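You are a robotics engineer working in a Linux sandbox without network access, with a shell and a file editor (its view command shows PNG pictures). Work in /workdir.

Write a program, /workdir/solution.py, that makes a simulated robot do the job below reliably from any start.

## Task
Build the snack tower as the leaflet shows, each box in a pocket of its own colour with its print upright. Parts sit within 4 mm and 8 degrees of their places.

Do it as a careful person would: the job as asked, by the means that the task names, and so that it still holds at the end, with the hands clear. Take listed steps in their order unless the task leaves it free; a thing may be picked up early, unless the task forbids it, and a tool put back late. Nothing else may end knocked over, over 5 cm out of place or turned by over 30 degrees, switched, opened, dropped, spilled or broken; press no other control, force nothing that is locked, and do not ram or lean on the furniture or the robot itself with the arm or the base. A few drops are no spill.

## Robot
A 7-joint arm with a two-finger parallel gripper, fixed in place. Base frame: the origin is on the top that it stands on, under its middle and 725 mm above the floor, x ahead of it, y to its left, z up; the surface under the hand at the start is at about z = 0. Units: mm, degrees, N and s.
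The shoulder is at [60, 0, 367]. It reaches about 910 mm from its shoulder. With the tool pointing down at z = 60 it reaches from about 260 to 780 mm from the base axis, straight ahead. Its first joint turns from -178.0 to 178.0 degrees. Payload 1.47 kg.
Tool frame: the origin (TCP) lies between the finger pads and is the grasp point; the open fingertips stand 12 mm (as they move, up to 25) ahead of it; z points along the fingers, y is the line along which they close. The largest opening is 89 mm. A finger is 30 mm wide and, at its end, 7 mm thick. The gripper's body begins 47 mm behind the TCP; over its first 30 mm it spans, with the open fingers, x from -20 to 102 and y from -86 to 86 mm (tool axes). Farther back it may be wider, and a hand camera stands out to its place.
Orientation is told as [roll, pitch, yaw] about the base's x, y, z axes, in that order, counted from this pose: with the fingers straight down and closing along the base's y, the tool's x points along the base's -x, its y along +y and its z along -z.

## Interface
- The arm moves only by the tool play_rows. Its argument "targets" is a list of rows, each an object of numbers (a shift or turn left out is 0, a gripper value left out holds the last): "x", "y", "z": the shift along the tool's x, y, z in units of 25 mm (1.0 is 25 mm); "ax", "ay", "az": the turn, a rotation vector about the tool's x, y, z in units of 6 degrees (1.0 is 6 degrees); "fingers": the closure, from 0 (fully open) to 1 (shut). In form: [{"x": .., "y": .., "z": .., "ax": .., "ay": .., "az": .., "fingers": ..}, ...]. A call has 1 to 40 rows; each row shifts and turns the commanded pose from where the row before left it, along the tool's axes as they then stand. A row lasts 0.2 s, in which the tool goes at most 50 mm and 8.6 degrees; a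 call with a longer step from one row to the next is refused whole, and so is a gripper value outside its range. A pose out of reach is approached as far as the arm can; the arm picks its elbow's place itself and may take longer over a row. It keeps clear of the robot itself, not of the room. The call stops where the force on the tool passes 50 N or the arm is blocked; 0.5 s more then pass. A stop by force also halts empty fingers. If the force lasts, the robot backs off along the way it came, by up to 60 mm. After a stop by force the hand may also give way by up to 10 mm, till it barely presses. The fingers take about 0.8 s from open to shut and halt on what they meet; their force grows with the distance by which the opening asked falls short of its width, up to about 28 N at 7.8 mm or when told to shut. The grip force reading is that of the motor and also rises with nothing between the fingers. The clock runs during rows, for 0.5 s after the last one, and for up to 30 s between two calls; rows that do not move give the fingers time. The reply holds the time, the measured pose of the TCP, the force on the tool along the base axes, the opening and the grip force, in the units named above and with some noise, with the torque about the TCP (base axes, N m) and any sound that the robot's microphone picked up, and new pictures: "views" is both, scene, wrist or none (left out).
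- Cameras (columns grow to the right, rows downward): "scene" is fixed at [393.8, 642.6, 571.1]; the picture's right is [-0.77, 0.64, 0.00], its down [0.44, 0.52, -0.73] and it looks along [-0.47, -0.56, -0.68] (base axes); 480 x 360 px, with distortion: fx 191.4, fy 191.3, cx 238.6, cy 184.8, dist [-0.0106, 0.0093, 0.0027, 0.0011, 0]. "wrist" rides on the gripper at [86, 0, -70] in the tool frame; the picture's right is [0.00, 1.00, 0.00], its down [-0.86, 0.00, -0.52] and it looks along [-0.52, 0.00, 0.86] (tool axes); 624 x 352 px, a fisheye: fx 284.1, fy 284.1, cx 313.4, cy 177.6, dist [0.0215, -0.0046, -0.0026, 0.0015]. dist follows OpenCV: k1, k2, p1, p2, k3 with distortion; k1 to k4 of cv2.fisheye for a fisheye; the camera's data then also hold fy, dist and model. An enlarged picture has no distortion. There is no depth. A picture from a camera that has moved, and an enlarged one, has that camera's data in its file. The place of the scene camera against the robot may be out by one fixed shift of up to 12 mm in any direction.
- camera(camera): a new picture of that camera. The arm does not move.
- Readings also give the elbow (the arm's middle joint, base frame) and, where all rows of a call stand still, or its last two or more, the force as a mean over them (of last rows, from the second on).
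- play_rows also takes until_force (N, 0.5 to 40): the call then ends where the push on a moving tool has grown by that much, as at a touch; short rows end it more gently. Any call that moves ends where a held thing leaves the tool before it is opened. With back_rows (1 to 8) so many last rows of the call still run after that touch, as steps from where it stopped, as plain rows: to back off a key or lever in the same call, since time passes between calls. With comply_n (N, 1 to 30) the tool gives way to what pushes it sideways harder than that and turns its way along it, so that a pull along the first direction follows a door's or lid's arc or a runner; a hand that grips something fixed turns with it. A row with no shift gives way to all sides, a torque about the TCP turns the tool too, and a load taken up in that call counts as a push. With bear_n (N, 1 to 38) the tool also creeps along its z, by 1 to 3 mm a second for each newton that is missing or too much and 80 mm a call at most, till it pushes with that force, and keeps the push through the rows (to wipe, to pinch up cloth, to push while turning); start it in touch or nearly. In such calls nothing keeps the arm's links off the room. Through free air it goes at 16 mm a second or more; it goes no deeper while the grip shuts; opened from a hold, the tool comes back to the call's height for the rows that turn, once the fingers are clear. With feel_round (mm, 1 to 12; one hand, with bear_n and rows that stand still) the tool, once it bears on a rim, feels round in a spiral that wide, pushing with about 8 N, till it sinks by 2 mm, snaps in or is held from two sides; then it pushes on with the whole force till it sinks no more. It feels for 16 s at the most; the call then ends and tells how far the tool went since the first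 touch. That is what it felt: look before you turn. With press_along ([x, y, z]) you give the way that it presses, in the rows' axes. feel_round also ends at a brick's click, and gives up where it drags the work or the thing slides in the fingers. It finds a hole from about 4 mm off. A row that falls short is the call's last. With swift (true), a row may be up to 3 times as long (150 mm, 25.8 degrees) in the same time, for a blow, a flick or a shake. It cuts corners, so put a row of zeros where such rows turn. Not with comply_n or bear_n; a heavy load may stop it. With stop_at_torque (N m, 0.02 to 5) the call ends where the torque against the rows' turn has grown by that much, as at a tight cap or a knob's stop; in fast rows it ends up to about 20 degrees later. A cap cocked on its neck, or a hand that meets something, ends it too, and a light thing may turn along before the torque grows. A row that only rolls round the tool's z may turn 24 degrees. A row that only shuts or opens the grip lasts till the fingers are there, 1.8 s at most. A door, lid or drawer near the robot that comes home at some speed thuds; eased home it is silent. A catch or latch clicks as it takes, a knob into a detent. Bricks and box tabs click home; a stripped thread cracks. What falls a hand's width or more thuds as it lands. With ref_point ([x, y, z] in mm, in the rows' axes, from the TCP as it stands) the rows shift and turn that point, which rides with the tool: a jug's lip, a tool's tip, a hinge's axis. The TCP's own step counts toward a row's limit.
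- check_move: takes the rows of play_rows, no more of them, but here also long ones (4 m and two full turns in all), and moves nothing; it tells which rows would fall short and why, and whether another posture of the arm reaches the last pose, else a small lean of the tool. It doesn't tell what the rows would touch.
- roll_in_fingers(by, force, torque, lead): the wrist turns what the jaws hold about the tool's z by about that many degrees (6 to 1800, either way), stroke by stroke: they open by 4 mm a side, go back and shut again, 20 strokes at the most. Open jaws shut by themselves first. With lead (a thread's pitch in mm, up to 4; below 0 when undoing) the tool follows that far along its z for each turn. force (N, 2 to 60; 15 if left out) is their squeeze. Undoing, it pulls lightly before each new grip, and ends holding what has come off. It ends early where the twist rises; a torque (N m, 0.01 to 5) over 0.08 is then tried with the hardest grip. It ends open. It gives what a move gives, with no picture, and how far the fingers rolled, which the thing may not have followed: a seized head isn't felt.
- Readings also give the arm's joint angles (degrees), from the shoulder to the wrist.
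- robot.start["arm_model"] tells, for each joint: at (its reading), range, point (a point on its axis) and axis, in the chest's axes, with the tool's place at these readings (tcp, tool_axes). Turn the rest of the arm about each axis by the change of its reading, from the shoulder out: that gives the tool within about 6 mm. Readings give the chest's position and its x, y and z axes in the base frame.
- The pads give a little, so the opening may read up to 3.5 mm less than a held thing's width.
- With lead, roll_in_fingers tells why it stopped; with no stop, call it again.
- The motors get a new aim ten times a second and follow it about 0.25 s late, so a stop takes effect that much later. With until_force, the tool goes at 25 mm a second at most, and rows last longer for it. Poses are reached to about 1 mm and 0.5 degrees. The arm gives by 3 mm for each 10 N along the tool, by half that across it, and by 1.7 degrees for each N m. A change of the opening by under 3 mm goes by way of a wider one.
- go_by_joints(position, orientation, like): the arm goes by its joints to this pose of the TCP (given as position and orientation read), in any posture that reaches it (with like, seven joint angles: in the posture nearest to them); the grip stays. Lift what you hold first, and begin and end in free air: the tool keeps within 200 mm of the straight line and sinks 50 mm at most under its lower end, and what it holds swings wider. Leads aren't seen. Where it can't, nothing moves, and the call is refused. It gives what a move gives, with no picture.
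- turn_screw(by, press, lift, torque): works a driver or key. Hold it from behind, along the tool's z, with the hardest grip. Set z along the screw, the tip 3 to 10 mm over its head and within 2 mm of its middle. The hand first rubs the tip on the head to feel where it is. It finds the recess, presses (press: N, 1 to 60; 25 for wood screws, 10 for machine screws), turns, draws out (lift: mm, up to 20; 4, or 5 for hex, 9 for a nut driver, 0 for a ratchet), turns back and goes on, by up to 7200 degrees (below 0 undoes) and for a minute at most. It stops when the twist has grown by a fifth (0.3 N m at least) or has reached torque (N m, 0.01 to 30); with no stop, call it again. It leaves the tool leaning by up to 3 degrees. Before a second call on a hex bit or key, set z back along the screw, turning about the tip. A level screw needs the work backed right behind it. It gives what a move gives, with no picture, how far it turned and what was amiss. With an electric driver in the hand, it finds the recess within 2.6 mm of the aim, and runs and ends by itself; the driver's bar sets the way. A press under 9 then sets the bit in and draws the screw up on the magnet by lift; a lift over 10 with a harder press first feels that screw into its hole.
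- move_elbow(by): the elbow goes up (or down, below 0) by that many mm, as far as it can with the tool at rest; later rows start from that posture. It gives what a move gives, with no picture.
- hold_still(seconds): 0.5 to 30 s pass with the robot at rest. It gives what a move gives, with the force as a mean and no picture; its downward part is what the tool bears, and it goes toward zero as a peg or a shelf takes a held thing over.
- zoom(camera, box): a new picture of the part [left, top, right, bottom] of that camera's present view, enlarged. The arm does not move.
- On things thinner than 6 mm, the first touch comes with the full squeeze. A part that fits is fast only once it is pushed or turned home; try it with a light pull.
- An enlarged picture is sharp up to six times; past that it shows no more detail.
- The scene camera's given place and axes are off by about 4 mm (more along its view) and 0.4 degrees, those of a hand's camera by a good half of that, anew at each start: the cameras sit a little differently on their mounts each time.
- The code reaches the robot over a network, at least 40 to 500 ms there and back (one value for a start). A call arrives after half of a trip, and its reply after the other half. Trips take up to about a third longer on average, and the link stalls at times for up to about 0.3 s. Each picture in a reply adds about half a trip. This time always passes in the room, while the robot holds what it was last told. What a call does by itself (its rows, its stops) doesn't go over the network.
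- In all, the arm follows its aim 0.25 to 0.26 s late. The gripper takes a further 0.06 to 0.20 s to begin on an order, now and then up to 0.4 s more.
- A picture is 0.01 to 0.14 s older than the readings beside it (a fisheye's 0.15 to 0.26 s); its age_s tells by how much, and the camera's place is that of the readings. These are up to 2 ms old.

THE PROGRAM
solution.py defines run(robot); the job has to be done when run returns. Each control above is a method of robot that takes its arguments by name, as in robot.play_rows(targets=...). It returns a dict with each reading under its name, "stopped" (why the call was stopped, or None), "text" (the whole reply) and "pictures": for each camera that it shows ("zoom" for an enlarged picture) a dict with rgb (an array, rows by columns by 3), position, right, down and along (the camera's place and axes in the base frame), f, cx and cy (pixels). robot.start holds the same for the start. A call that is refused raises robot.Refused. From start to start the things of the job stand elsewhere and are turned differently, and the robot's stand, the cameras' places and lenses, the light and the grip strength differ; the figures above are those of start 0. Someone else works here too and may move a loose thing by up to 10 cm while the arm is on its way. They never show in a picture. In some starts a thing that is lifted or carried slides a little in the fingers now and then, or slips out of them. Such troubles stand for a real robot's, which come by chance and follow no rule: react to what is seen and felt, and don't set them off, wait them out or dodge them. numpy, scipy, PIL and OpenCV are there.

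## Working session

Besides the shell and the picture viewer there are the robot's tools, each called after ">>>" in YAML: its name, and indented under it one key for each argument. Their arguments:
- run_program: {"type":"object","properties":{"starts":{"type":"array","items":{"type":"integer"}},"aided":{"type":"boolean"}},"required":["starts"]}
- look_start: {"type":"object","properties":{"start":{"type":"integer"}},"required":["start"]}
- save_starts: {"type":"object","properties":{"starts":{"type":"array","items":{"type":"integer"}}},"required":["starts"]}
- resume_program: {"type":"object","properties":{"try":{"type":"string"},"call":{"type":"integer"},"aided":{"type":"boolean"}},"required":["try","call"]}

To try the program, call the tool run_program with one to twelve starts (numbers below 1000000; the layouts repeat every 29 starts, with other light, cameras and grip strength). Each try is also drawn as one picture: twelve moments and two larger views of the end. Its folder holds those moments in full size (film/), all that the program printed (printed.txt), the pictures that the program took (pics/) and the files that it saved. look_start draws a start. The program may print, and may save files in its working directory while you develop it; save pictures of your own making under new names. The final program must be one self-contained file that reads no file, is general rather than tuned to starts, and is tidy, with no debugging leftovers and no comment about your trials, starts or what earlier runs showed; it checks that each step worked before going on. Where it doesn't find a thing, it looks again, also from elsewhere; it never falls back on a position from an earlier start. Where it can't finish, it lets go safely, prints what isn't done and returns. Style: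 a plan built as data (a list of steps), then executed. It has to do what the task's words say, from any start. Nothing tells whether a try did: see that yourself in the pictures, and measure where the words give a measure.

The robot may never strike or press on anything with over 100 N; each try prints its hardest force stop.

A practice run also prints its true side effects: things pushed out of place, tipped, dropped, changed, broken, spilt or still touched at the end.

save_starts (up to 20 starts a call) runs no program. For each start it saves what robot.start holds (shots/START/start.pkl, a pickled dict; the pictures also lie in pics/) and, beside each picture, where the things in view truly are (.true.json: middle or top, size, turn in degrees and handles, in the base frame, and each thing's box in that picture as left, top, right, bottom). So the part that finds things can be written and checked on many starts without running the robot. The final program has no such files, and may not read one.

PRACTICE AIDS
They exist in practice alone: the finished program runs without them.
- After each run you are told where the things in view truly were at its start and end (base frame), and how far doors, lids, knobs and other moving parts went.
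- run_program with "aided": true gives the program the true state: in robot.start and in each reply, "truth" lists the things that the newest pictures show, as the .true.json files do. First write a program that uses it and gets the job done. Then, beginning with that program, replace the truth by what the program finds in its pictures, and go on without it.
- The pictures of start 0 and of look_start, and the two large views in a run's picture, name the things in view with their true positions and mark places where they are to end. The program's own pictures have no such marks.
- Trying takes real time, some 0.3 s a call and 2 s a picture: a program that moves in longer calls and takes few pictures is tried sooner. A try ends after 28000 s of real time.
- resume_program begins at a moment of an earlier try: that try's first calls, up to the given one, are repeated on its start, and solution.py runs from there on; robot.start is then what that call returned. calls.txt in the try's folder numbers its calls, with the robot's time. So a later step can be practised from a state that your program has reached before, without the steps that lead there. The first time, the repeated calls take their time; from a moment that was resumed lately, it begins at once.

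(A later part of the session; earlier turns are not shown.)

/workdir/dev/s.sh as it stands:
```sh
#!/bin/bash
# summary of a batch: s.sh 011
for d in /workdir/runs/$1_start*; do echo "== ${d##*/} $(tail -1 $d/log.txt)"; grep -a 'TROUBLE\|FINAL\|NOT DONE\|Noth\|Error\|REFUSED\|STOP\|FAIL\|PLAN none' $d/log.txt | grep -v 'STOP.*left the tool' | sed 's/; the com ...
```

```bash
cd /workdir; dev/s.sh 012 200 22
```

```text
== 012_start1 [932s v105] END real 1958 cpu 167
[3s v0]   REFUSED go_by_joints it found no way there; nothing moved
[857s v93] T flower topper isn't where it was
[932s v105] FINAL cen1.0/0/0 red0.9/0/0 red1.2/0/0 red1.6/0/0 red0.2/0/0 blu0.9/0/0 blu1.1/0/0 blu2.4/0/0 blu0.2/0/0 upp1.0/0/0 gre2.0/0/0 gre0.7/0/0 gre1.3/0/0 gre1.2/0/0 flo1.0/0/0
== 012_start14 [1076s v134] END real 2434 cpu 475
[6s v0]   REFUSED go_by_joints it found no way there; nothing moved
[538s v68] T green mint box was touched too early
[588s v76] T tower base isn't where it was
[591s v76]   STOP go_by_joints the force on the tool passed its limit at 50 N (the readings are from after the stop)
[606s v79] discover tower base FAIL tower [797.0, 47.0, 19.0]t0 [0.0, 0.0, 0.0] 1.2s
[606s v79] discover tower base FAIL tower [797.0, 47.0, 19.0]t0 [0.0, 0.0, 0.0] 1.2s
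[606s v79] discover tower base FAIL tower [797.0, 47.0, 19.0]t0 [0.0, 0.0, 0.0] 1.1s
[606s v79] discover tower base FAIL tower [797.0, 47.0, 19.0]t0 [0.0, 0.0, 0.0] 1.1s
[606s v79] discover upper tier FAIL upper [532.0, -158.0, 33.0]t3L [0.24, -7422.68, -0.47] 1.4s
[606s v79] discover red wafer box FAIL red wa[467.0, -172.0, 20.0]t90 [0.31, -554.54, -0.14] 1.7s
[606s v79] discover blue wafer box FAIL blue w[527.0, -213.0, 54.0]t17L [0.35, -803.61, -0.39] 1.7s
[606s v79] discover green mint box FAIL green [500.0, -139.0, 43.0]t10L [0.33, 863.0, 0.27] 1.6s
[606s v79] discover centre post FAIL centre[424.0, -422.0, 21.0]t90 [0.05, 6650.82, 0.98] 2.6s
[606s v79] discover tower base FAIL tower [797.0, 47.0, 19.0]t0 [0.0, 0.0, 0.0] 1.7s
[606s v79] discover red wafer box FAIL red wa[466.0, -98.0, 55.0]t3L [0.62, 568.59, 0.65] 3.3s
[606s v79] discover blue wafer box FAIL blue w[554.0, -168.0, 11.0]t87L [0.5, 934.7, 0.55] 3.4s
[606s v79] discover green mint box FAIL green [510.0, -112.0, 89.0]t97L [0.0, 377.0, 0.61] 2.7s
[606s v79] discover centre post FAIL centre[422.0, -411.0, 21.0]t90 [0.02, 6316.8, 0.91] 5.2s
[656s v86] discover tower base FAIL tower [-128.0, 20.0, 19.0]t0 [0.04, 0.0, 0.0] 2.9s
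[656s v86] discover tower base FAIL tower [-128.0, 20.0, 19.0]t0 [0.04, 0.0, 0.0] 2.9s
[656s v86] discover red wafer box FAIL red wa[569.0, -189.0, 26.0]t82L [0.3, 914.97, 0.38] 4.7s
[656s v86] discover blue wafer box FAIL blue w[554.0, -133.0, 9.0]t90 [0.38, 1026.42, 0.66] 4.7s
== 012_start16 [990s v114] END real 2134 cpu 164
[16s v3]   REFUSED go_by_joints it found no way there; nothing moved
[133s v19]   STOP play_rows stopped in row 5: it sank and bears again, or is held from two sides
[315s v40]   STOP play_rows stopped in row 5: it sank and bears again, or is held from two sides
[368s v44] T red wafer box doesn't go in
[990s v114] FINAL cen0.0/0/0 red1.4/0/0 red0.6/0/0 red1.6/0/0 red0.4/0/0 blu1.2/0/0 blu1.2/0/0 blu0.8/0/0 blu0.3/0/0 upp1.0/0/0 gre0.9/0/0 gre1.8/0/0 gre0.9/0/0 gre0.6/0/0 flo0.0/0/0
== 012_start17 [729s v99] END real 1741 cpu 153
[5s v0]   REFUSED go_by_joints it found no way there; nothing moved
[495s v65]   STOP play_rows stopped in row 5: it sank and bears again, or is held from two sides
[729s v99] FINAL cen0.0/0/0 red0.6/0/0 red1.2/0/0 red1.2/0/0 red0.6/0/0 blu0.5/0/0 blu0.5/0/0 blu0.7/0/0 blu0.5/0/0 upp1.0/0/0 gre0.3/0/0 gre1.1/0/0 gre1.7/0/0 gre1.2/0/0 flo1.4/0/0
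== 012_start19 [1269s v121] END real 2334 cpu 208
[20s v3]   REFUSED go_by_joints it found no way there; nothing moved
[27s v4]   REFUSED go_by_joints it found no way there; nothing moved
[188s v21] TROUBLE no clear way
[430s v43] TROUBLE no clear way
[468s v44] T arm fell short
[516s v46] T arm fell short
[772s v70] T held thing left the tool
[1269s v121] FINAL cen1.0/0/0 red1.0/0/0 red1.2/0/0 red0.6/0/0 red0.6/0/0 blu0.5/0/0 blu1.0/0/0 blu1.5/0/0 blu0.5/0/0 upp1.0/0/0 gre0.8/0/0 gre1.3/0/0 gre2.2/0/0 gre1.2/0/0 flo0.0/0/0
== 012_start2 [673s v94] END real 1706 cpu 160
[2s v0]   REFUSED go_by_joints it found no way there; nothing moved
[8s v0]   REFUSED go_by_joints it found no way there; nothing moved
[673s v94] FINAL cen0.0/0/0 red0.2/0/0 red0.8/0/0 red1.3/0/0 red1.0/0/0 blu0.3/0/0 blu1.2/0/0 blu0.3/0/0 blu0.8/0/0 upp0.0/0/0 gre1.3/0/0 gre1.3/0/0 gre1.5/0/0 gre1.5/0/0 flo0.0/0/0
== 012_start3 [1610s v178] END real 3012 cpu 263
[7s v0]   REFUSED go_by_joints it found no way there; nothing moved
[247s v29]   STOP play_rows stopped in row 5: it sank and bears again, or is held from two sides
[582s v61] T tower base isn't where it was
[598s v64] discover tower base FAIL tower [343.0, 3.0, 19.0]t0 [0.12, -20311.46, -0.56] 1.7s
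[598s v64] discover tower base FAIL tower [343.0, 3.0, 19.0]t0 [0.12, -20311.46, -0.56] 1.7s
[598s v64] discover centre post FAIL centre[302.0, -267.0, 21.0]t90 [0.0, 2849.72, 0.54] 3.1s
[598s v64] discover tower base FAIL tower [700.0, 188.0, 19.0]t0 [0.0, 0.0, 0.0] 1.6s
[598s v64] discover tower base FAIL tower [700.0, 188.0, 19.0]t0 [0.0, 0.0, 0.0] 1.5s
[598s v64] discover tower base FAIL tower [700.0, 188.0, 19.0]t0 [0.0, 0.0, 0.0] 1.5s
[598s v64] discover tower base FAIL tower [700.0, 188.0, 19.0]t0 [0.0, 0.0, 0.0] 2.4s
[598s v64] discover centre post FAIL centre[326.0, -229.0, 50.0]t0 [0.02, 2869.97, 0.5] 6.3s
[657s v71] discover tower base FAIL tower [-59.0, 104.0, 19.0]t0 [0.02, 0.0, 0.0] 2.9s
[657s v71] discover tower base FAIL tower [-59.0, 104.0, 19.0]t0 [0.02, 0.0, 0.0] 2.7s
[657s v71] discover tower base FAIL tower [-59.0, 104.0, 19.0]t0 [0.02, 0.0, 0.0] 2.4s
[657s v71] discover tower base FAIL tower [-59.0, 104.0, 19.0]t0 [0.02, 0.0, 0.0] 2.4s
[657s v71] discover centre post FAIL centre[356.0, -255.0, 21.0]t90 [0.02, 3292.6, 0.37] 4.8s
[657s v71] discover tower base FAIL tower [-59.0, 104.0, 19.0]t0 [0.02, 0.0, 0.0] 2.5s
[657s v71] discover tower base FAIL tower [-59.0, 104.0, 19.0]t0 [0.02, 0.0, 0.0] 2.5s
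[657s v71] discover tower base FAIL tower [723.0, 178.0, 19.0]t0 [0.0, 0.0, 0.0] 3.7s
[657s v71] discover centre post FAIL centre[171.0, -200.0, 60.0]t14L [0.0, 3110.76, 1.0] 10.6s
[1610s v178] FINAL cen1.0/0/0 red0.8/0/0 red1.2/0/0 red1.2/0/0 red1.2/0/0 blu0.5/0/0 blu0.8/0/0 blu0.8/0/0 blu1.4/0/0 upp1.4/0/0 gre1.2/0/0 gre2.1/0/0 gre2.4/0/0 gre1.3/0/0 flo1.4/0/0
== 012_start4 [863s v98] END real 1894 cpu 148
[5s v0]   REFUSED go_by_joints it found no way there; nothing moved
[11s v0]   REFUSED go_by_joints it found no way there; nothing moved
[671s v74]   STOP play_rows stopped in row 5: it sank and bears again, or is held from two sides
[863s v98] FINAL cen0.0/0/0 red0.2/0/0 red1.2/0/0 red1.2/0/0 red0.2/0/0 blu1.9/0/0 blu0.9/0/0 blu0.9/0/0 blu0.9/0/0 upp0.0/0/0 gre0.7/0/0 gre1.9/0/0 gre1.9/0/0 gre0.7/0/0 flo1.0/0/0
== 012_start5 [730s v97] END real 1652 cpu 203
[2s v0]   REFUSED go_by_joints it found no way there; nothing moved
[350s v45] T held thing left the tool
[365s v48] discover blue wafer box FAIL blue w[650.0, -237.0, 40.0]t0 [0.0, 0.0, 0.0] 2.1s
[365s v48] discover blue wafer box FAIL blue w[751.0, 194.0, 40.0]t0 [0.0, 0.0, 0.0] 4.4s
[478s v60] T held thing left the tool
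[492s v63] discover blue wafer box FAIL blue w[577.0, -78.0, 40.0]t0 [0.0, 0.0, 0.0] 1.5s
[492s v63] discover blue wafer box FAIL blue w[581.0, -130.0, 40.0]t0 [0.0, 0.0, 0.0] 3.1s
[534s v66]   STOP go_by_joints the force on the tool passed its limit at 61 N (the readings are from after the stop)
[536s v66] T force on the tool passed its limit at 61 N (the readings are from after the stop)
[548s v67]   STOP play_rows stopped in row 3: the arm was blocked (hand on something outside)
[551s v67]   STOP play_rows stopped in row 10: the arm was blocked (hand on something outside)
[555s v67]   STOP play_rows stopped in row 6: the arm was blocked (hand on something outside)
[608s v73] discover blue wafer box FAIL blue w[514.0, -93.0, 29.0]t61L [0.19, -141.5, -0.13] 2.3s
[608s v73] discover blue wafer box FAIL blue w[527.0, -94.0, 29.0]t91L [0.49, 164.43, 0.17] 4.3s
[624s v75] PLAN none blue w[675.0, 171.0, 9.0]t90 0.4s
[624s v75] T blue wafer box can't be taken
[633s v77] PLAN none blue w[675.0, 170.0, 9.0]t90 0.4s
[633s v77] T blue wafer box can't be taken
[641s v79] PLAN none blue w[675.0, 170.0, 9.0]t90 0.4s
[659s v83] PLAN none blue w[675.0, 170.0, 9.0]t90 0.3s
[668s v85] PLAN none blue w[675.0, 171.0, 9.0]t90 0.4s
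[678s v87] PLAN none blue w[675.0, 170.0, 9.0]t90 0.3s
== 012_start6 [929s v111] END real 1999 cpu 169
[17s v3]   REFUSED go_by_joints it found no way there; nothing moved
[382s v43]   REFUSED go_by_joints it found no way there; nothing moved
[848s v99] T flower topper isn't where it was
[929s v111] FINAL cen1.0/0/0 red1.2/0/0 red0.5/0/0 red0.5/0/0 red0.5/0/0 blu0.6/0/0 blu0.6/0/0 blu2.0/0/0 blu0.4/0/0 upp1.0/0/0 gre1.8/0/0 gre0.4/0/0 gre0.9/0/0 gre2.0/0/0 flo1.4/0/0
== 012_start7 [1390s v152] END real 2930 cpu 517
[8s v0]   REFUSED go_by_joints it found no way there; nothing moved
[365s v44]   STOP play_rows stopped in row 5: it sank and bears again, or is held from two sides
[809s v94] T upper tier isn't where it was
[847s v99] discover upper tier FAIL upper [390.0, 37.0, 41.0]t0 [0.1, -6660.68, -0.49] 1.8s
[847s v99] discover red wafer box FAIL red wa[440.0, 34.0, -3.0]t88L [0.0, 958.28, 0.75] 2.2s
[847s v99] discover blue wafer box FAIL blue w[491.0, 1.0, -5.0]t95L [0.0, 369.07, 0.86] 2.2s
[847s v99] discover green mint box FAIL green [477.0, 59.0, 34.0]t43L [0.3, 628.49, 0.24] 1.9s
[847s v99] discover centre post FAIL centre[275.0, -160.0, 50.0]t0 [0.05, 3510.84, 0.97] 2.9s
[847s v99] discover upper tier FAIL upper [389.0, -8.0, 44.0]t1L [0.11, -7890.39, -0.62] 2.1s
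[847s v99] discover red wafer box FAIL red wa[440.0, 34.0, -3.0]t88L [0.0, 958.28, 0.75] 3.7s
[847s v99] discover blue wafer box FAIL blue w[491.0, 1.0, -5.0]t95L [0.0, 369.07, 0.86] 3.8s
[847s v99] discover centre post FAIL centre[241.0, -173.0, 21.0]t90 [0.08, 3374.92, 1.0] 5.3s
[895s v103] T green mint box isn't where it was
[909s v106] discover upper tier FAIL upper [561.0, 318.0, 25.0]t50L [0.0, 0.0, 0.0] 1.5s
[909s v106] discover red wafer box FAIL red wa[439.0, -13.0, -5.0]t81L [0.0, 606.03, 0.72] 2.0s
[909s v106] discover blue wafer box FAIL blue w[495.0, 28.0, -7.0]t89L [0.0, 500.98, 0.93] 2.0s
[909s v106] discover green mint box FAIL green [489.0, -30.0, 53.0]t30L [0.24, 889.22, 0.67] 1.7s
[909s v106] discover centre post FAIL centre[235.0, -181.0, 21.0]t90 [0.07, 3014.7, 1.0] 2.5s
[909s v106] discover upper tier FAIL upper [693.0, 306.0, 29.0]t0 [0.0, 0.0, 0.0] 1.8s
[909s v106] discover red wafer box FAIL red wa[425.0, 46.0, 32.0]t90 [0.18, -469.41, -0.36] 3.9s
[909s v106] discover blue wafer box FAIL blue w[495.0, 28.0, -7.0]t89L [0.0, 500.98, 0.93] 3.8s
[909s v106] discover centre post FAIL centre[243.0, -181.0, 21.0]t90 [0.01, 2937.62, 0.99] 5.4s
== 012_start8 [755s v104] END real 1799 cpu 160
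[5s v0]   REFUSED go_by_joints it found no way there; nothing moved
[273s v38] T red wafer box was touched too early
[511s v70]   STOP play_rows stopped in row 5: it sank and bears again, or is held from two sides
[755s v104] FINAL cen0.0/0/0 red0.4/0/0 red1.3/0/0 red1.6/0/0 red1.0/0/0 blu1.0/0/0 blu1.2/0/0 blu1.2/0/0 blu1.0/0/0 upp0.0/0/0 gre1.1/0/0 gre1.3/0/0 gre1.0/0/0 gre1.2/0/0 flo1.0/0/0
```

```bash
cd /workdir; sed -n '/^\[3[0-9][0-9]s/,$p' runs/012_start5/log.txt | cut -c1-190 | head -70
```

```text
[302s v42]   hold [1.0, 56.0] d [-0.3, -0.0, 0.1] [-0.2, 0.1, -0.3] w 39.7  ERR[-1.2, -0.2, -1.1] tilt0.2/0 yaw-0.1
[302s v42]   track tower [321.0, -280.0, 19.0]t0 True [0.97, 208.0] moved [0.2, 0.1]  ERR[-1.5, -0.4, 0.2] tilt0.1/0 yaw0.6
[310s v42]   lower short -0.7 off [-0.3, -0.5] F [0.1, 0.4, 0.0]
[313s v43]   track tower [321.0, -281.0, 19.0]t0 True [0.94, 206.0] moved [0.3, 0.2]  ERR[-1.6, -0.7, 0.2] tilt0.1/0 yaw0.4
[313s v43]   track red wa[254.0, -269.0, 52.0]t1 True [1.0, 36.0] moved [1.1, 1.1]  ERR[-1.7, -0.9, 0.1] tilt1.0/0 yaw0.6
[319s v44]   track blue w[589.0, 1.0, 40.0]t0 True [1.0, 62.0] moved [0.3, 0.5]  ERR[-0.1, 0.5, -0.0] tilt0.0/0 yaw0.1
[319s v44]   print 0.357
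[319s v44] PLAN blue w[589.0, 1.0, 40.0]t0 cost 3.9 w18 lean 0/0 to [360.0, -337.0, 12.0] t0 1.8s
[332s v45]   track blue w[589.0, 0.0, 40.0]t0 True [1.0, 45.0] moved [1.2, 0.2]  ERR[-0.4, -0.6, -0.0] tilt0.0/0 yaw0.3
[344s v45]   STOP go_by_joints the held thing left the tool; the commanded pose is now the measured one [1.1, -0.6, 0.4] [560.3, -15.9, 278.2]
[350s v45] TROUBLE the held thing left the tool; the commanded pose is now the measured one
[351s v45] forget blue w[572.0, -16.0, 269.0]t15
[365s v48]   track tower [323.0, -281.0, 19.0]t0 True [0.74, 402.0] moved [1.7, 0.2]  ERR[0.1, -1.0, 0.2] tilt0.1/0 yaw0.6
[365s v48] discover blue wafer box FAIL blue w[650.0, -237.0, 40.0]t0 [0.0, 0.0, 0.0] 2.1s
[365s v48] discover blue wafer box FAIL blue w[751.0, 194.0, 40.0]t0 [0.0, 0.0, 0.0] 4.4s
[379s v49]   track blue w[254.0, -81.0, 48.0]t0 True [1.0, 96.0] moved [0.0, 0.0]  ERR[0.1, -0.6, 0.4] tilt0.0/0 yaw0.2
[379s v49]   print 0.351
[379s v49] PLAN blue w[254.0, -81.0, 48.0]t0 cost 0.8 w18 lean 15/15 to [267.0, -320.0, 12.0] t0 0.3s
[386s v50]   track blue w[255.0, -80.0, 48.0]t0 True [1.0, 96.0] moved [1.4, 0.6]  ERR[1.2, 0.3, 0.4] tilt0.0/0 yaw0.8
[400s v51]   hold [0.98, 61.0] d [0.3, 0.2, -0.1] [0.2, 0.5, 0.7] w 17.6  ERR[1.2, -1.2, 0.7] tilt0.4/0 yaw-0.9
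[400s v51]   track tower [323.0, -281.0, 19.0]t0 True [0.94, 294.0] moved [0.3, 0.2]  ERR[0.2, -0.7, 0.2] tilt0.1/0 yaw0.4
[405s v52]   hold [1.0, 33.0] d [-0.0, -0.2, 1.1] [-0.0, 0.1, -0.4] w 17.6  ERR[0.2, -1.0, -1.2] tilt0.3/1 yaw-0.4
[405s v52]   track tower [323.0, -281.0, 19.0]t0 True [0.97, 217.0] moved [0.3, 0.2]  ERR[0.4, -0.8, 0.2] tilt0.1/0 yaw0.2
[412s v52]   lower short -0.7 off [1.1, 0.0] F [-0.1, 0.0, 0.6]
[414s v53]   track tower [323.0, -281.0, 19.0]t0 True [0.93, 229.0] moved [0.3, 0.1]  ERR[0.2, -0.7, 0.1] tilt0.1/0 yaw0.2
[414s v53]   track blue w[268.0, -319.0, 52.0]t1 True [0.95, 44.0] moved [0.7, 0.7]  ERR[0.8, -1.0, -0.2] tilt0.6/0 yaw0.1
[418s v54]   track blue w[345.0, 47.0, 48.0]t0 True [1.0, 57.0] moved [0.4, 0.8]  ERR[0.5, -0.7, 0.1] tilt0.0/0 yaw0.4
[418s v54]   print 0.285
[418s v54] PLAN blue w[345.0, 47.0, 48.0]t0 cost 0.6 w18 lean 15/15 to [380.0, -242.0, 12.0] t0 0.3s
[423s v55]   track blue w[344.0, 49.0, 48.0]t0 True [1.0, 92.0] moved [1.8, 0.7]  ERR[0.4, 1.1, 0.1] tilt0.0/0 yaw-0.2
[436s v56]   hold [1.0, 63.0] d [0.2, -0.2, 1.0] [-0.4, -0.4, -0.8] w 17.7  ERR[0.1, -0.5, -1.2] tilt0.7/0 yaw1.1
[436s v56]   track tower [323.0, -281.0, 19.0]t0 True [0.91, 277.0] moved [0.1, 0.1]  ERR[0.3, -0.8, 0.1] tilt0.1/0 yaw0.3
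[442s v57]   hold [1.0, 43.0] d [-0.0, -0.0, -1.1] [0.3, 0.3, 0.5] w 17.7  ERR[1.1, -0.5, 0.1] tilt0.4/0 yaw0.6
[442s v57]   track tower [323.0, -281.0, 19.0]t0 True [0.98, 200.0] moved [0.2, 0.1]  ERR[0.5, -0.8, 0.1] tilt0.1/0 yaw0.4
[448s v57]   lower short -0.0 off [0.3, 0.4] F [-0.1, -0.4, 0.4]
[451s v58]   track tower [323.0, -281.0, 19.0]t0 True [0.93, 211.0] moved [0.2, 0.1]  ERR[0.4, -1.0, 0.1] tilt0.1/0 yaw0.4
[451s v58]   track blue w[380.0, -242.0, 52.0]t1 True [1.0, 46.0] moved [1.5, 1.0]  ERR[1.5, -1.0, 0.2] tilt1.0/0 yaw0.9
[454s v59]   track blue w[335.0, 101.0, 48.0]t0 True [1.0, 60.0] moved [0.1, 0.0]  ERR[-0.1, 0.3, -0.0] tilt0.0/0 yaw0.1
[454s v59]   print 0.218
[454s v59] PLAN blue w[335.0, 101.0, 48.0]t0 cost 0.7 w18 lean 15/15 to [362.0, -337.0, 12.0] t0 0.2s
[460s v60]   track blue w[336.0, 101.0, 48.0]t0 True [1.0, 96.0] moved [1.0, 0.1]  ERR[0.9, 0.5, -0.0] tilt0.0/0 yaw0.1
[476s v60]   STOP go_by_joints the held thing left the tool; the commanded pose is now the measured one [0.0, -0.8, 0.4] [358.3, -338.1, 190.8]
[478s v60] TROUBLE the held thing left the tool; the commanded pose is now the measured one
[478s v60]   STOP play_rows stopped in row 1: the held thing left the tool; the commanded pose is now the measured one [-0.4, 0.6, -0.3] [358.4, -338.1, 191.2]
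[479s v60] forget blue w[361.0, -336.0, 153.0]t0
[492s v63]   track tower [323.0, -280.0, 19.0]t0 True [0.79, 710.0] moved [1.0, 0.4]  ERR[-0.3, -0.4, 0.2] tilt0.1/0 yaw-0.0
[492s v63] discover blue wafer box blue w[456.0, -324.0, 9.0]t90 [0.83, 5303.17, 0.96] 1.1s
[492s v63] discover blue wafer box FAIL blue w[577.0, -78.0, 40.0]t0 [0.0, 0.0, 0.0] 1.5s
[492s v63] discover blue wafer box FAIL blue w[581.0, -130.0, 40.0]t0 [0.0, 0.0, 0.0] 3.1s
[504s v64]   track blue w[456.0, -324.0, 9.0]t90 True [1.0, 84.0] moved [0.0, 0.0]  ERR[0.6, -0.1, -0.0] tilt90.0/90 yaw0.1
[504s v64]   print 0.306
[508s v65]   track blue w[455.0, -324.0, 9.0]t90 True [1.0, 48.0] moved [0.3, 0.0]  ERR[0.4, 0.1, -0.0] tilt90.0/90 yaw0.1
[508s v65]   print 0.309
[508s v65] PLAN blue w[455.0, -324.0, 9.0]t90 cost 17.4 w40 lean 15/15 to [588.0, 86.0, 9.0] t90 0.8s
[518s v66]   track blue w[456.0, -324.0, 9.0]t90 True [1.0, 70.0] moved [0.9, 0.2]  ERR[1.2, -0.3, -0.0] tilt90.0/90 yaw0.3
[534s v66]   STOP go_by_joints the force on the tool passed its limit at 61 N (the readings are from after the stop); the commanded pose is n [-8.2, -5.5, 7.6] [553.5, -176.9, 153.7]
[536s v66] TROUBLE the force on the tool passed its limit at 61 N (the readings are from after the stop); the commanded pose is now the measured one
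[548s v67]   hold [0.29, 56.0] d [-1.3, -0.8, -3.4] [1.0, -18.0, -1.0] w 40.2  ERR[0.7, -1.0, -1.8] tilt108.0/107 yaw0.5
[548s v67]   STOP play_rows stopped in row 3: the arm was blocked (hand on something outside); the commanded pose is now the measured one [0.4, 0.6, 0.1] [539.5, 67.7, 68.0]
[551s v67]   STOP play_rows stopped in row 10: the arm was blocked (hand on something outside); the commanded pose is now the measured one [0.2, -0.1, 0.4] [542.5, 68.3, 43.4]
[555s v67]   STOP play_rows stopped in row 6: the arm was blocked (hand on something outside); the commanded pose is now the measured one [0.3, -0.7, -0.5] [546.7, 60.5, 72.0]
[559s v68]   track blue w[549.0, 64.0, 9.0]t90 True [1.0, 84.0] moved [0.0, 0.0]  ERR[0.2, 0.4, -0.0] tilt90.0/90 yaw0.3
[559s v68]   print 0.376
[562s v69]   track blue w[549.0, 64.0, 9.0]t90 True [1.0, 62.0] moved [0.1, 0.0]  ERR[0.5, 0.4, 0.0] tilt90.0/90 yaw0.3
[562s v69]   print 0.392
[562s v69] PLAN blue w[549.0, 64.0, 9.0]t90 cost 11.2 w40 lean 45/45 to [561.0, 57.0, 0.0] t0 0.7s
[573s v70]   track blue w[550.0, 64.0, 9.0]t90 True [1.0, 70.0] moved [0.5, 0.2]  ERR[0.9, 0.1, 0.0] tilt90.0/90 yaw0.2
[593s v70]   STOP go_by_joints the held thing left the tool; the commanded pose is now the measured one [1.1, 0.7, -0.7] [569.8, 108.3, 350.7]
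[594s v70] TROUBLE the held thing left the tool; the commanded pose is now the measured one
[595s v70] forget blue w[585.0, 96.0, 358.0]t26
```

```bash
cd /workdir; cat dev/v.py; python3 dev/v.py 012_start5 44 45 46 59 60 61 64 65 66 67 74 75
```

```text
# usage: v.py run n n n ... -> /tmp/m.png
import sys,cv2,numpy as np,glob
run=sys.argv[1]; ns=[]
for a in sys.argv[2:]:
    if '/' in a or 'start' in a: run=a
    elif '-' in a: x,y=map(int,a.split('-')); ns+=[(run,n) for n in range(x,y+1)]
    else: ns.append((run,int(a)))
ims=[cv2.imread(glob.glob(f'/workdir/runs/*{r}')[-1]+f'/v{n:03d}.jpg') for r,n in ns]
cols=min(len(ims),3 if len(ims)<=6 else 4); s=520 if cols<=3 else 400
ims=[cv2.resize(i,(s,s),interpolation=cv2.INTER_AREA) for i in ims]
M=np.zeros((-(-len(ims)//cols)*s,cols*s,3),np.uint8)
for k,i in enumerate(ims): M[k//cols*s:k//cols*s+s,k%cols*s:k%cols*s+s]=i
cv2.imwrite('/tmp/m.png',M)
```

View /tmp/m.png

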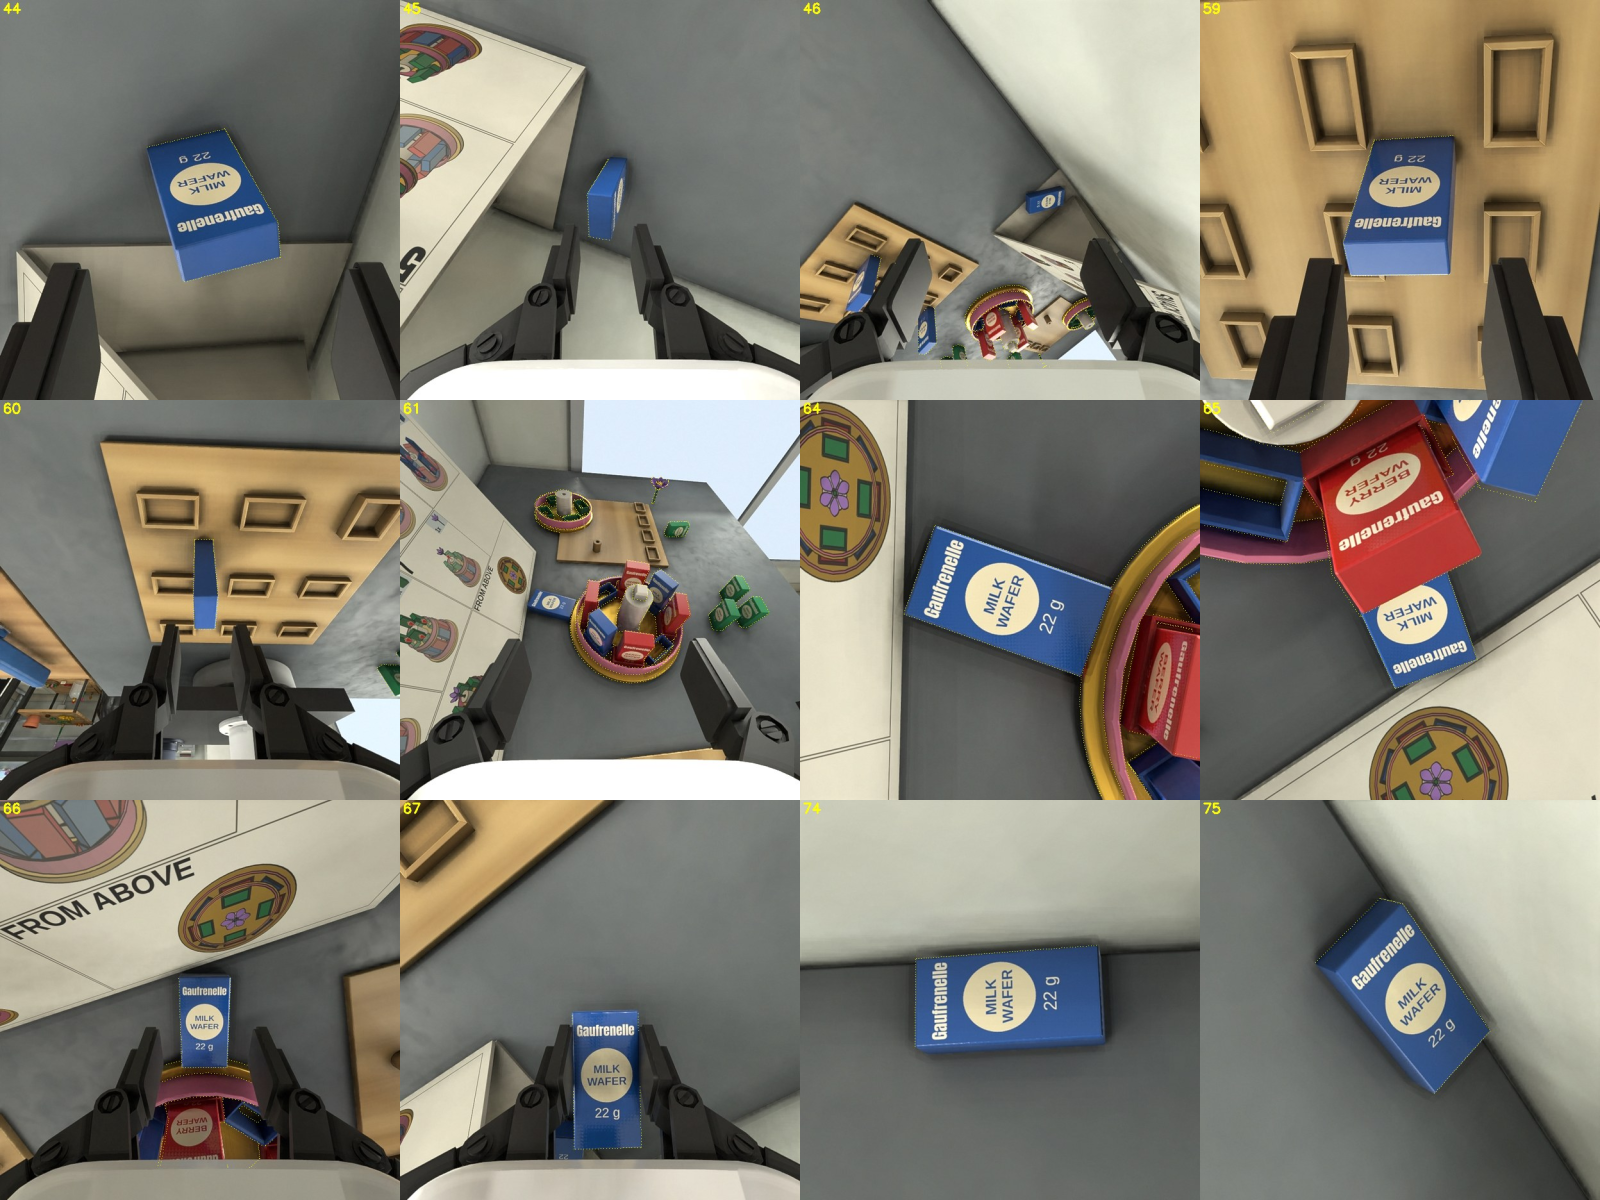

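```bash
cd /workdir; sed -n '/^\[59[0-9]s/,$p' runs/012_start5/log.txt | cut -c1-170 | head -20; grep -n '' runs/012_start5/calls.txt | awk -F'[ :]' '1' | sed -n '1,3p'; grep -a ' 5[23][0-9]\.' runs/012_start5/calls.txt | cut -c1-330 | head -30
```

```text
[593s v70]   STOP go_by_joints the held thing left the tool; the commanded pose is now the measured one [1.1, 0.7, -0.7] [569.8, 108.3, 350.7]
[594s v70] TROUBLE the held thing left the tool; the commanded pose is now the measured one
[595s v70] forget blue w[585.0, 96.0, 358.0]t26
[608s v73]   track tower [323.0, -281.0, 19.0]t0 True [0.63, 236.0] moved [0.8, 2.8]  ERR[-0.3, -1.2, 0.2] tilt0.1/0 yaw2.8
[608s v73] discover blue wafer box blue w[676.0, 171.0, 9.0]t90 [0.88, 4561.06, 0.97] 1.3s
[608s v73] discover blue wafer box FAIL blue w[514.0, -93.0, 29.0]t61L [0.19, -141.5, -0.13] 2.3s
[608s v73] discover blue wafer box FAIL blue w[527.0, -94.0, 29.0]t91L [0.49, 164.43, 0.17] 4.3s
[620s v74]   track blue w[675.0, 170.0, 9.0]t90 True [1.0, 42.0] moved [0.2, 0.2]  ERR[-0.1, -0.6, 0.0] tilt90.0/90 yaw-0.5
[620s v74]   print -0.338
[624s v75]   track blue w[675.0, 171.0, 9.0]t90 True [1.0, 62.0] moved [0.3, 0.1]  ERR[-0.1, -0.4, 0.0] tilt90.0/90 yaw-0.6
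[624s v75]   print 0.339
[624s v75] PLAN none blue w[675.0, 171.0, 9.0]t90 0.4s
[624s v75] TROUBLE the blue wafer box can't be taken
[629s v76]   track blue w[675.0, 170.0, 9.0]t90 True [1.0, 42.0] moved [0.3, 0.1]  ERR[-0.2, -0.7, -0.0] tilt90.0/90 yaw-0.4
[629s v76]   print 0.343
[633s v77]   track blue w[675.0, 170.0, 9.0]t90 True [1.0, 62.0] moved [0.4, 0.1]  ERR[-0.4, -0.5, -0.0] tilt90.0/90 yaw-0.6
[633s v77]   print 0.338
[633s v77] PLAN none blue w[675.0, 170.0, 9.0]t90 0.4s
[633s v77] TROUBLE the blue wafer box can't be taken
[637s v78]   track blue w[675.0, 170.0, 9.0]t90 True [1.0, 42.0] moved [0.0, 0.1]  ERR[-0.1, -0.5, -0.0] tilt90.0/90 yaw-0.4
1:1 0.8 s play_rows
2:2 2.2 s play_rows
3:3 8.3 s play_rows
280 520.5 s play_rows
281 521.4 s play_rows
282 524.2 s play_rows
283 525.2 s play_rows
284 526.4 s play_rows
285 527.3 s play_rows
286 528.6 s play_rows
287 530.2 s play_rows
288 533.6 s go_by_joints
289 536.0 s go_by_joints
290 537.3 s play_rows
```

```bash
cd /workdir; cat dev/lib.py; cat dev/smoke.py | head -60; cat dev/why.py
```

```text
import glob,json,os,sys,pickle,time
for _f in sorted(glob.glob('/workdir/src/p*.py')): exec(compile(open(_f).read(),_f,'exec'))
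KINDS={k.name:k for k in (RED_BOX,BLUE_BOX,GREEN_BOX,BASE,POST,TIER,FLOWER)}
def loadpic(f):
    f=os.path.splitext(f)[0]; j=json.load(open(f+'.json')); j['rgb']=cv2.imread(f+'.png')[...,::-1].copy(); return j
def loadview(f,lens,opening=OPEN):
    v=View(loadpic(f),lens); v.hand=placed(finger_solids(opening)+PALM[:1],v.reported@inverse(MOUNT)); v.name=f; return v
def truth(s):
    T={}
    for c in ('scene','wrist'):
        for t in json.load(open(f'/workdir/shots/{s%29}/pics/000_{c}.true.json'))['things']: T[(t['name'],tuple(t['centre']))]=t
    return list(T.values())
def true_thing(t):
    k=KINDS[t['name']]; c=t['centre']
    return Thing(k,shift(c[0],c[1],c[2]-k.half[2])@turn('z',t['yaw']))
def draw(v,things,others=(),scale=1,gain=1.3,im=None,all_edges=False):
    if im is None: im=cv2.resize(np.clip(v.raw[...,::-1]*gain,0,255).astype(np.uint8),None,fx=scale,fy=scale,interpolation=cv2.INTER_CUBIC)
    for th in things:
        oth=[s for o in things if o is not th for s in o.solids]+list(others)
        pitch=float(max(1,4*norm(th.middle-v.eye)/v.f/scale))
        P=np.vstack([edges_of(s,v.eye,pitch)[0] for s in th.solids]) if all_edges else carry(th.pose,contour_of(th,v,oth,pitch).points)
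        uv,d=v.project(P)
        for u in ((uv[(d>5)&v.shows(uv,0)]+.5)*scale-.5): im[int(round(u[1])),int(round(u[0]))]=(0,255,255)
    return im
def sheet(ims,cols,path='/tmp/m.png',size=None):
    if size: ims=[cv2.resize(i,(size,int(size*i.shape[0]/i.shape[1])),interpolation=cv2.INTER_AREA) for i in ims]
    h=max(i.shape[0] for i in ims); w=max(i.shape[1] for i in ims); M=np.zeros((-(-len(ims)//cols)*h,cols*w,3),np.uint8)
    for k,i in enumerate(ims): M[k//cols*h:k//cols*h+i.shape[0],k%cols*w:k%cols*w+i.shape[1]]=i
    cv2.imwrite(path,M)
np.set_printoptions(precision=2,suppress=True,linewidth=170)
def load_data(path):
    D=pickle.load(open(path,'rb')); lens=Lens(); out={'table':D['table'],'lens':lens}
    for k in D:
        if not isinstance(D[k],list): continue
        out[k]=[]
        for p in D[k]:
            p=dict(p); p['rgb']=cv2.imdecode(p['rgb'],1); v=View(p,lens)
            v.hand=placed(finger_solids(p.get('width',OPEN))+PALM[:1],v.reported@inverse(MOUNT)); v.truth=p.get('truth'); v.tool=p.get('tool'); out[k].append(v)
    return out
def show(v,gain=1.3,scale=1): return draw(v,[],gain=gain,scale=scale)
def compare(things,T,verbose=False):
    """errors of found things against truth list"""
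    out=[]
    for t in T:
        if t['name'] not in KINDS: continue
        c=np.array(t['centre']); same=[th for th in things if th.kind.name==t['name']]
        if not same: out.append(f"MISSING {t['name']} {c}"); continue
        th=min(same,key=lambda th:norm(th.middle-c)); d=norm(th.middle-c); tl=float(tilt_of(th.pose)); tl=min(tl,180-tl) if th.kind in BOXES else tl
        per=360/th.kind.fold; dy=(yaw_of(th.pose)-t['yaw']+per/2)%per-per/2 if t['tilt']<10 else 0
        if verbose or d>4 or abs(tl-t['tilt'])>4 or abs(dy)>6: out.append(f"{t['name']} {c} d={th.middle-c} tilt {tl:.0f}/{t['tilt']} dyaw {dy:.1f}")
    return out
KINDS.update({k.name:k for k in FIXTURES}); ALLKINDS=dict(KINDS)
for k in FIXTURES: del KINDS[k.name]
def world_from(st):
    W=World(st['table']); W.things=[Thing(ALLKINDS[n],p) for n,p,*_ in st['things']]
    for th,(n,p,l,c) in zip(W.things,st['things']): th.leans=l; th.carrier=None if c is None else W.things[c]
    return W
def load_p(run,n,lens=None):
    p=pickle.load(open(f'{run}/p{n:03d}.pkl','rb')); p['rgb']=cv2.imdecode(p['rgb'],1); st=p['state']
    if lens is None:
        lens=Lens()
        if st: lens.gains,lens.error=st['gains'],st['error']
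    v=View(p,lens); v.hand=placed(finger_solids(p['width'])+PALM[:1],v.reported@inverse(MOUNT)); v.state=st; v.truth=p['truth']; v.tool=p['tool']; return v
class FakeRobot:
    def __init__(s,n): s.start=pickle.load(open(f'/workdir/shots/{n%29}/start.pkl','rb'))
exec(open('/workdir/dev/lib.py').read())
for a in sys.argv[1:]:
    run,n=a.split(':'); run=glob.glob('/workdir/runs/*'+run)[-1]; v=load_p(run,int(n)); B=Builder(FakeRobot(int(run.split('start')[1])))
    B.world=W=world_from(v.state); B.planner=P=Planner(B.arm,W); t=time.time(); H=B.hemmed_in(); print('==',a,'hemmed',[(h.kind.name,h.middle) for h in H],round(time.time()-t,1)); out=[]
    for k in range(30):
        if not B.unfinished(): break
        step=B.unfinished()[0]; early=bool(H); th=H.pop(0) if H else B.next_part(step); t=time.time()
        if th is None: print('missing',step.text); break
        seats=[] if early else B.seat_goals(step,th)
        m=P.transfer(th,[seats]+P.asides(th))
        if m is None:
            out.append(f'NONE {th.kind.name} {th.middle.round()}'); th.failures+=1
            if th.failures>2: break
            continue
        direct=any(m.goal is s for s,_ in seats)
        out.append(f"{th.kind.name[:3]} t{tilt_of(th.pose):.0f} c{m.cost:.1f} w{m.width:.0f} {180 - tilt_of(th.pose @ m.grasp):.0f}/{180 - tilt_of(m.goal @ m.grasp):.0f}{'' if direct else ' ASIDE'}{'' if np.allclose(m.entry,m.grasp) else ' SKEW'}"+(f" {time.time()-t:.0f}s" if time.time()-t>2 else ''))
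        th.pose=m.goal
        if direct: th.carrier=W.all_of(step.carrier)[0]
    print(' | '.join(out),flush=True)
exec(open('/workdir/dev/lib.py').read())
run,n=sys.argv[1].split(':'); run=glob.glob('/workdir/runs/*'+run)[-1]; v=load_p(run,int(n)); B=Builder(FakeRobot(int(run.split('start')[1])))
B.world=W=world_from(v.state); B.planner=P=Planner(B.arm,W); xy=np.array(list(map(float,sys.argv[2:4])))
th=min([t for t in W.things if t.kind in GRIPS],key=lambda t:norm(t.middle[:2]-xy)); print(th.kind.name,th.middle,tilt_of(th.pose),yaw_of(th.pose))
if len(sys.argv)>4:
    L=W.all_of(LEAFLET)[0]; fit(L,[load_p(run,k,v.lens) for k in range(1,15)],W.scenery(L),reach=10)
G=grasps_of(th.kind,True); S=W.obstacles(th); poses=th.pose@G.entries
for w in set(G.widths):
    k=np.flatnonzero((G.widths==w)&np.isfinite(lean_cost(poses))); g=hand_gaps(S,poses[k],gape(w)); k2=k[g>TIGHT]
    print('w',w,'n',len(k),'hand ok',len(k2),'best gap',g.max() if len(g) else None)
    if len(k2):
        print('  leans',sorted(set(tuple(np.round(p[:3,2],1).tolist()) for p in poses[k2])))
        q,which=B.arm.chain.postures(poses[k2],True); print('  ik',len(set(which)))
        if len(q):
            lg=B.arm.link_gaps(S,q); print('  link ok',len(set(which[lg>8])),lg.max())
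            print('  ways',sum(P.ways(q[i],th.kind,G.poses[k2[which[i]]],w,S) is not None for i in np.argsort(-lg)[:20] if lg[i]>8))
t=time.time(); m=P.transfer(th,P.asides(th)); print(m and (m.cost,m.width,np.allclose(m.entry,m.grasp)),time.time()-t)
```

```bash
cd /workdir; echo 14; grep -a -n '' runs/012_start14/log.txt | sed -n '/^[0-9]*:\[5[2-9][0-9]s/p' | cut -d: -f2- | cut -c1-170 | head -34; echo 7; sed -n '/^\[\(7[6-9]\|8[0-4]\)[0-9]s/p' runs/012_start7/log.txt | cut -c1-170 | head -18; echo 3;  sed -n '/^\[\(5[6-9]\)[0-9]s/p' runs/012_start3/log.txt | cut -c1-170 | head -12
```

```text
14
[531s v68]   track green [855.0, -163.0, 28.0]t0 True [1.0, 52.0] moved [1.0, 0.2]  ERR[0.7, 1.5, -0.0] tilt0.0/0 yaw-0.4
[538s v68] forget green [855.0, -163.0, 28.0]t0
[538s v68] TROUBLE the green mint box was touched too early
[549s v71]   track tower [513.0, -146.0, 19.0]t0 True [0.63, 172.0] moved [1.8, 1.1]  ERR[0.4, 2.7, 0.4] tilt0.3/0 yaw-1.4
[549s v71] discover green mint box green [855.0, -163.0, 28.0]t0 [0.9, 1945.43, 1.0] 1.2s
[556s v72]   track green [854.0, -163.0, 28.0]t0 True [1.0, 28.0] moved [0.6, 0.9]  ERR[0.2, 1.2, -0.0] tilt0.0/0 yaw-0.7
[556s v72]   print 0.0
[562s v73]   track green [854.0, -163.0, 28.0]t0 True [1.0, 99.0] moved [0.2, 0.2]  ERR[0.4, 0.9, -0.0] tilt0.0/0 yaw-0.4
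[562s v73]   print 0.432
[562s v73] PLAN green [854.0, -163.0, 28.0]t0 cost 13.0 w18 lean 60/60 to [548.0, -185.0, 104.0] t0 1.5s
[569s v74]   track green [855.0, -162.0, 28.0]t0 True [1.0, 51.0] moved [0.8, 0.1]  ERR[0.5, 1.7, -0.0] tilt0.0/0 yaw-0.4
[584s v75]   hold [1.0, 25.0] d [1.5, -0.3, -0.3] [-0.6, -0.2, -0.5] w 17.8  ERR[0.1, 0.5, 0.8] tilt0.9/1 yaw1.2
[584s v75]   track tower [514.0, -148.0, 19.0]t0 True [0.63, 30.0] moved [1.9, 1.7]  ERR[1.2, 1.0, 0.4] tilt0.3/0 yaw-3.1
[584s v75]   track upper [514.0, -148.0, 125.0]t0 True [0.97, 203.0] moved [1.3, 2.6]  ERR[0.7, 0.8, 0.4] tilt0.3/0 yaw0.4
[588s v76]   hold [1.0, 25.0] d [-0.6, -0.0, 0.3] [-0.4, 0.0, 0.6] w 17.8  ERR[-0.1, 0.9, 0.2] tilt0.6/0 yaw-0.0
[588s v76]   track tower [514.0, -148.0, 19.0]t0 False [0.53, 28.0] moved [0.0, 0.0]  ERR[1.2, 1.0, 0.4] tilt0.3/0 yaw-3.1
[588s v76] forget tower [514.0, -148.0, 19.0]t0
[588s v76] TROUBLE the tower base isn't where it was
[591s v76]   STOP go_by_joints the force on the tool passed its limit at 50 N (the readings are from after the stop); the commanded pose is n [0.6, 0.8, 0.0] [544.1, -189
[597s v76] forget green [547.0, -163.0, 126.0]t2
7
[761s v90]   lower short 18.2 off [-0.2, -0.4] F [0.0, -0.7, 2.0]
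[779s v90]   FEEL [1.1, -6.6, -3.7] clock: 778.7 position: [414.1, -34.2, 166.3] orientation: [3.3, -75.0, 36.4] force: [-1.2, 0.5, 6.5] mean force: [-1.31, -0.34, 7.61] 
[780s v91]   hold [1.0, 44.0] d [0.3, -0.2, 0.3] [-0.2, 0.1, -0.2] w 35.5  ERR[1.6, 2.7, 1.8] tilt0.8/1 yaw-0.1
[780s v91]   track tower [474.0, 22.0, 19.0]t0 None [0.97, 16.0] moved [0.0, 0.0]  ERR[-0.7, -0.1, 0.1] tilt0.1/0 yaw-1.2
[780s v91]   track upper [475.0, 22.0, 125.0]t0 True [0.92, 107.0] moved [1.5, 0.3]  ERR[-1.0, -0.4, 0.0] tilt0.1/0 yaw-7.4
[782s v92]   hold [1.0, 42.0] d [-0.6, 0.2, -0.1] [-0.0, -0.1, 0.0] w 35.5  ERR[2.2, 2.5, 1.4] tilt0.3/1 yaw-0.2
[782s v92]   track tower [474.0, 22.0, 19.0]t0 None [1.0, 16.0] moved [0.0, 0.0]  ERR[-0.7, -0.1, 0.1] tilt0.1/0 yaw-1.2
[782s v92]   track upper [476.0, 23.0, 125.0]t0 True [0.89, 109.0] moved [1.6, 0.0]  ERR[0.3, 0.6, 0.0] tilt0.1/0 yaw-7.4
[789s v92]   lower short 18.9 off [0.4, 0.2] F [-0.9, 0.2, 1.7]
[806s v92]   FEEL [-2.0, -3.1, -2.9] clock: 806.2 position: [413.6, -28.4, 167.4] orientation: [-0.4, -74.7, 40.0] force: [0.9, -2.0, 9.1] mean force: [-1.51, -0.35, 7.68
[807s v93]   hold [1.0, 44.0] d [0.1, -0.2, -0.1] [-0.4, -0.3, -0.6] w 35.5  ERR[2.4, 2.4, 1.7] tilt0.9/1 yaw0.5
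[807s v93]   track tower [474.0, 22.0, 19.0]t0 None [0.94, 16.0] moved [0.0, 0.0]  ERR[-0.7, -0.1, 0.1] tilt0.1/0 yaw-1.2
[807s v93]   track upper [476.0, 22.0, 125.0]t0 True [0.93, 108.0] moved [0.4, 0.0]  ERR[-0.8, 0.2, 0.0] tilt0.1/0 yaw-6.5
[809s v94]   hold [1.0, 40.0] d [0.8, -0.2, 0.3] [-0.2, 0.3, 0.1] w 35.5  ERR[2.3, 2.6, 1.5] tilt0.7/2 yaw0.8
[809s v94]   track tower [475.0, 22.0, 19.0]t0 True [0.92, 26.0] moved [0.5, 0.2]  ERR[-0.2, -0.1, 0.1] tilt0.1/0 yaw-0.9
[809s v94]   track upper [477.0, 22.0, 125.0]t0 False [0.19, 107.0] moved [0.0, 0.0]  ERR[1.7, 0.2, -1.0] tilt0.1/2 yaw-6.2
[809s v94] forget upper [477.0, 22.0, 125.0]t0
[809s v94] TROUBLE the upper tier isn't where it was
3
[560s v60]   hold [1.0, 47.0] d [0.0, -0.1, 0.0] [-0.0, 0.3, -0.3] w 17.5  ERR[0.3, -0.5, -0.0] tilt0.4/0 yaw1.4
[560s v60]   track tower [431.0, -12.0, 19.0]t0 True [0.98, 163.0] moved [0.2, 0.1]  ERR[0.4, -0.3, 0.2] tilt0.1/0 yaw0.3
[566s v60]   lower short 20.5 off [-0.1, 0.1] F [-0.2, -0.1, 0.0]
[578s v60]   FEEL [2.4, 9.9, -20.1] clock: 577.9 position: [500.7, -11.6, 91.5] orientation: [-0.1, -15.1, 84.5] force: [-2.1, 0.2, 5.7] mean force: [-0.83, -1.75, 6.55] 
[582s v61]   track tower [431.0, -12.0, 19.0]t0 False [0.29, 201.0] moved [0.0, 0.0]  ERR[-0.6, -9.3, 0.2] tilt0.1/0 yaw-0.7
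[582s v61] forget tower [431.0, -12.0, 19.0]t0
[582s v61] TROUBLE the tower base isn't where it was
[598s v64] discover tower base FAIL tower [343.0, 3.0, 19.0]t0 [0.12, -20311.46, -0.56] 1.7s
[598s v64] discover tower base FAIL tower [343.0, 3.0, 19.0]t0 [0.12, -20311.46, -0.56] 1.7s
[598s v64] discover tower base FAIL tower [343.0, 3.0, 19.0]t0 [0.12, -20311.46, -0.56] 1.7s
[598s v64] discover tower base FAIL tower [343.0, 3.0, 19.0]t0 [0.12, -20311.46, -0.56] 1.7s
[598s v64] discover red wafer box red wa[389.0, 49.0, 52.0]t1L [0.61, 4823.07, 0.8] 1.4s
```

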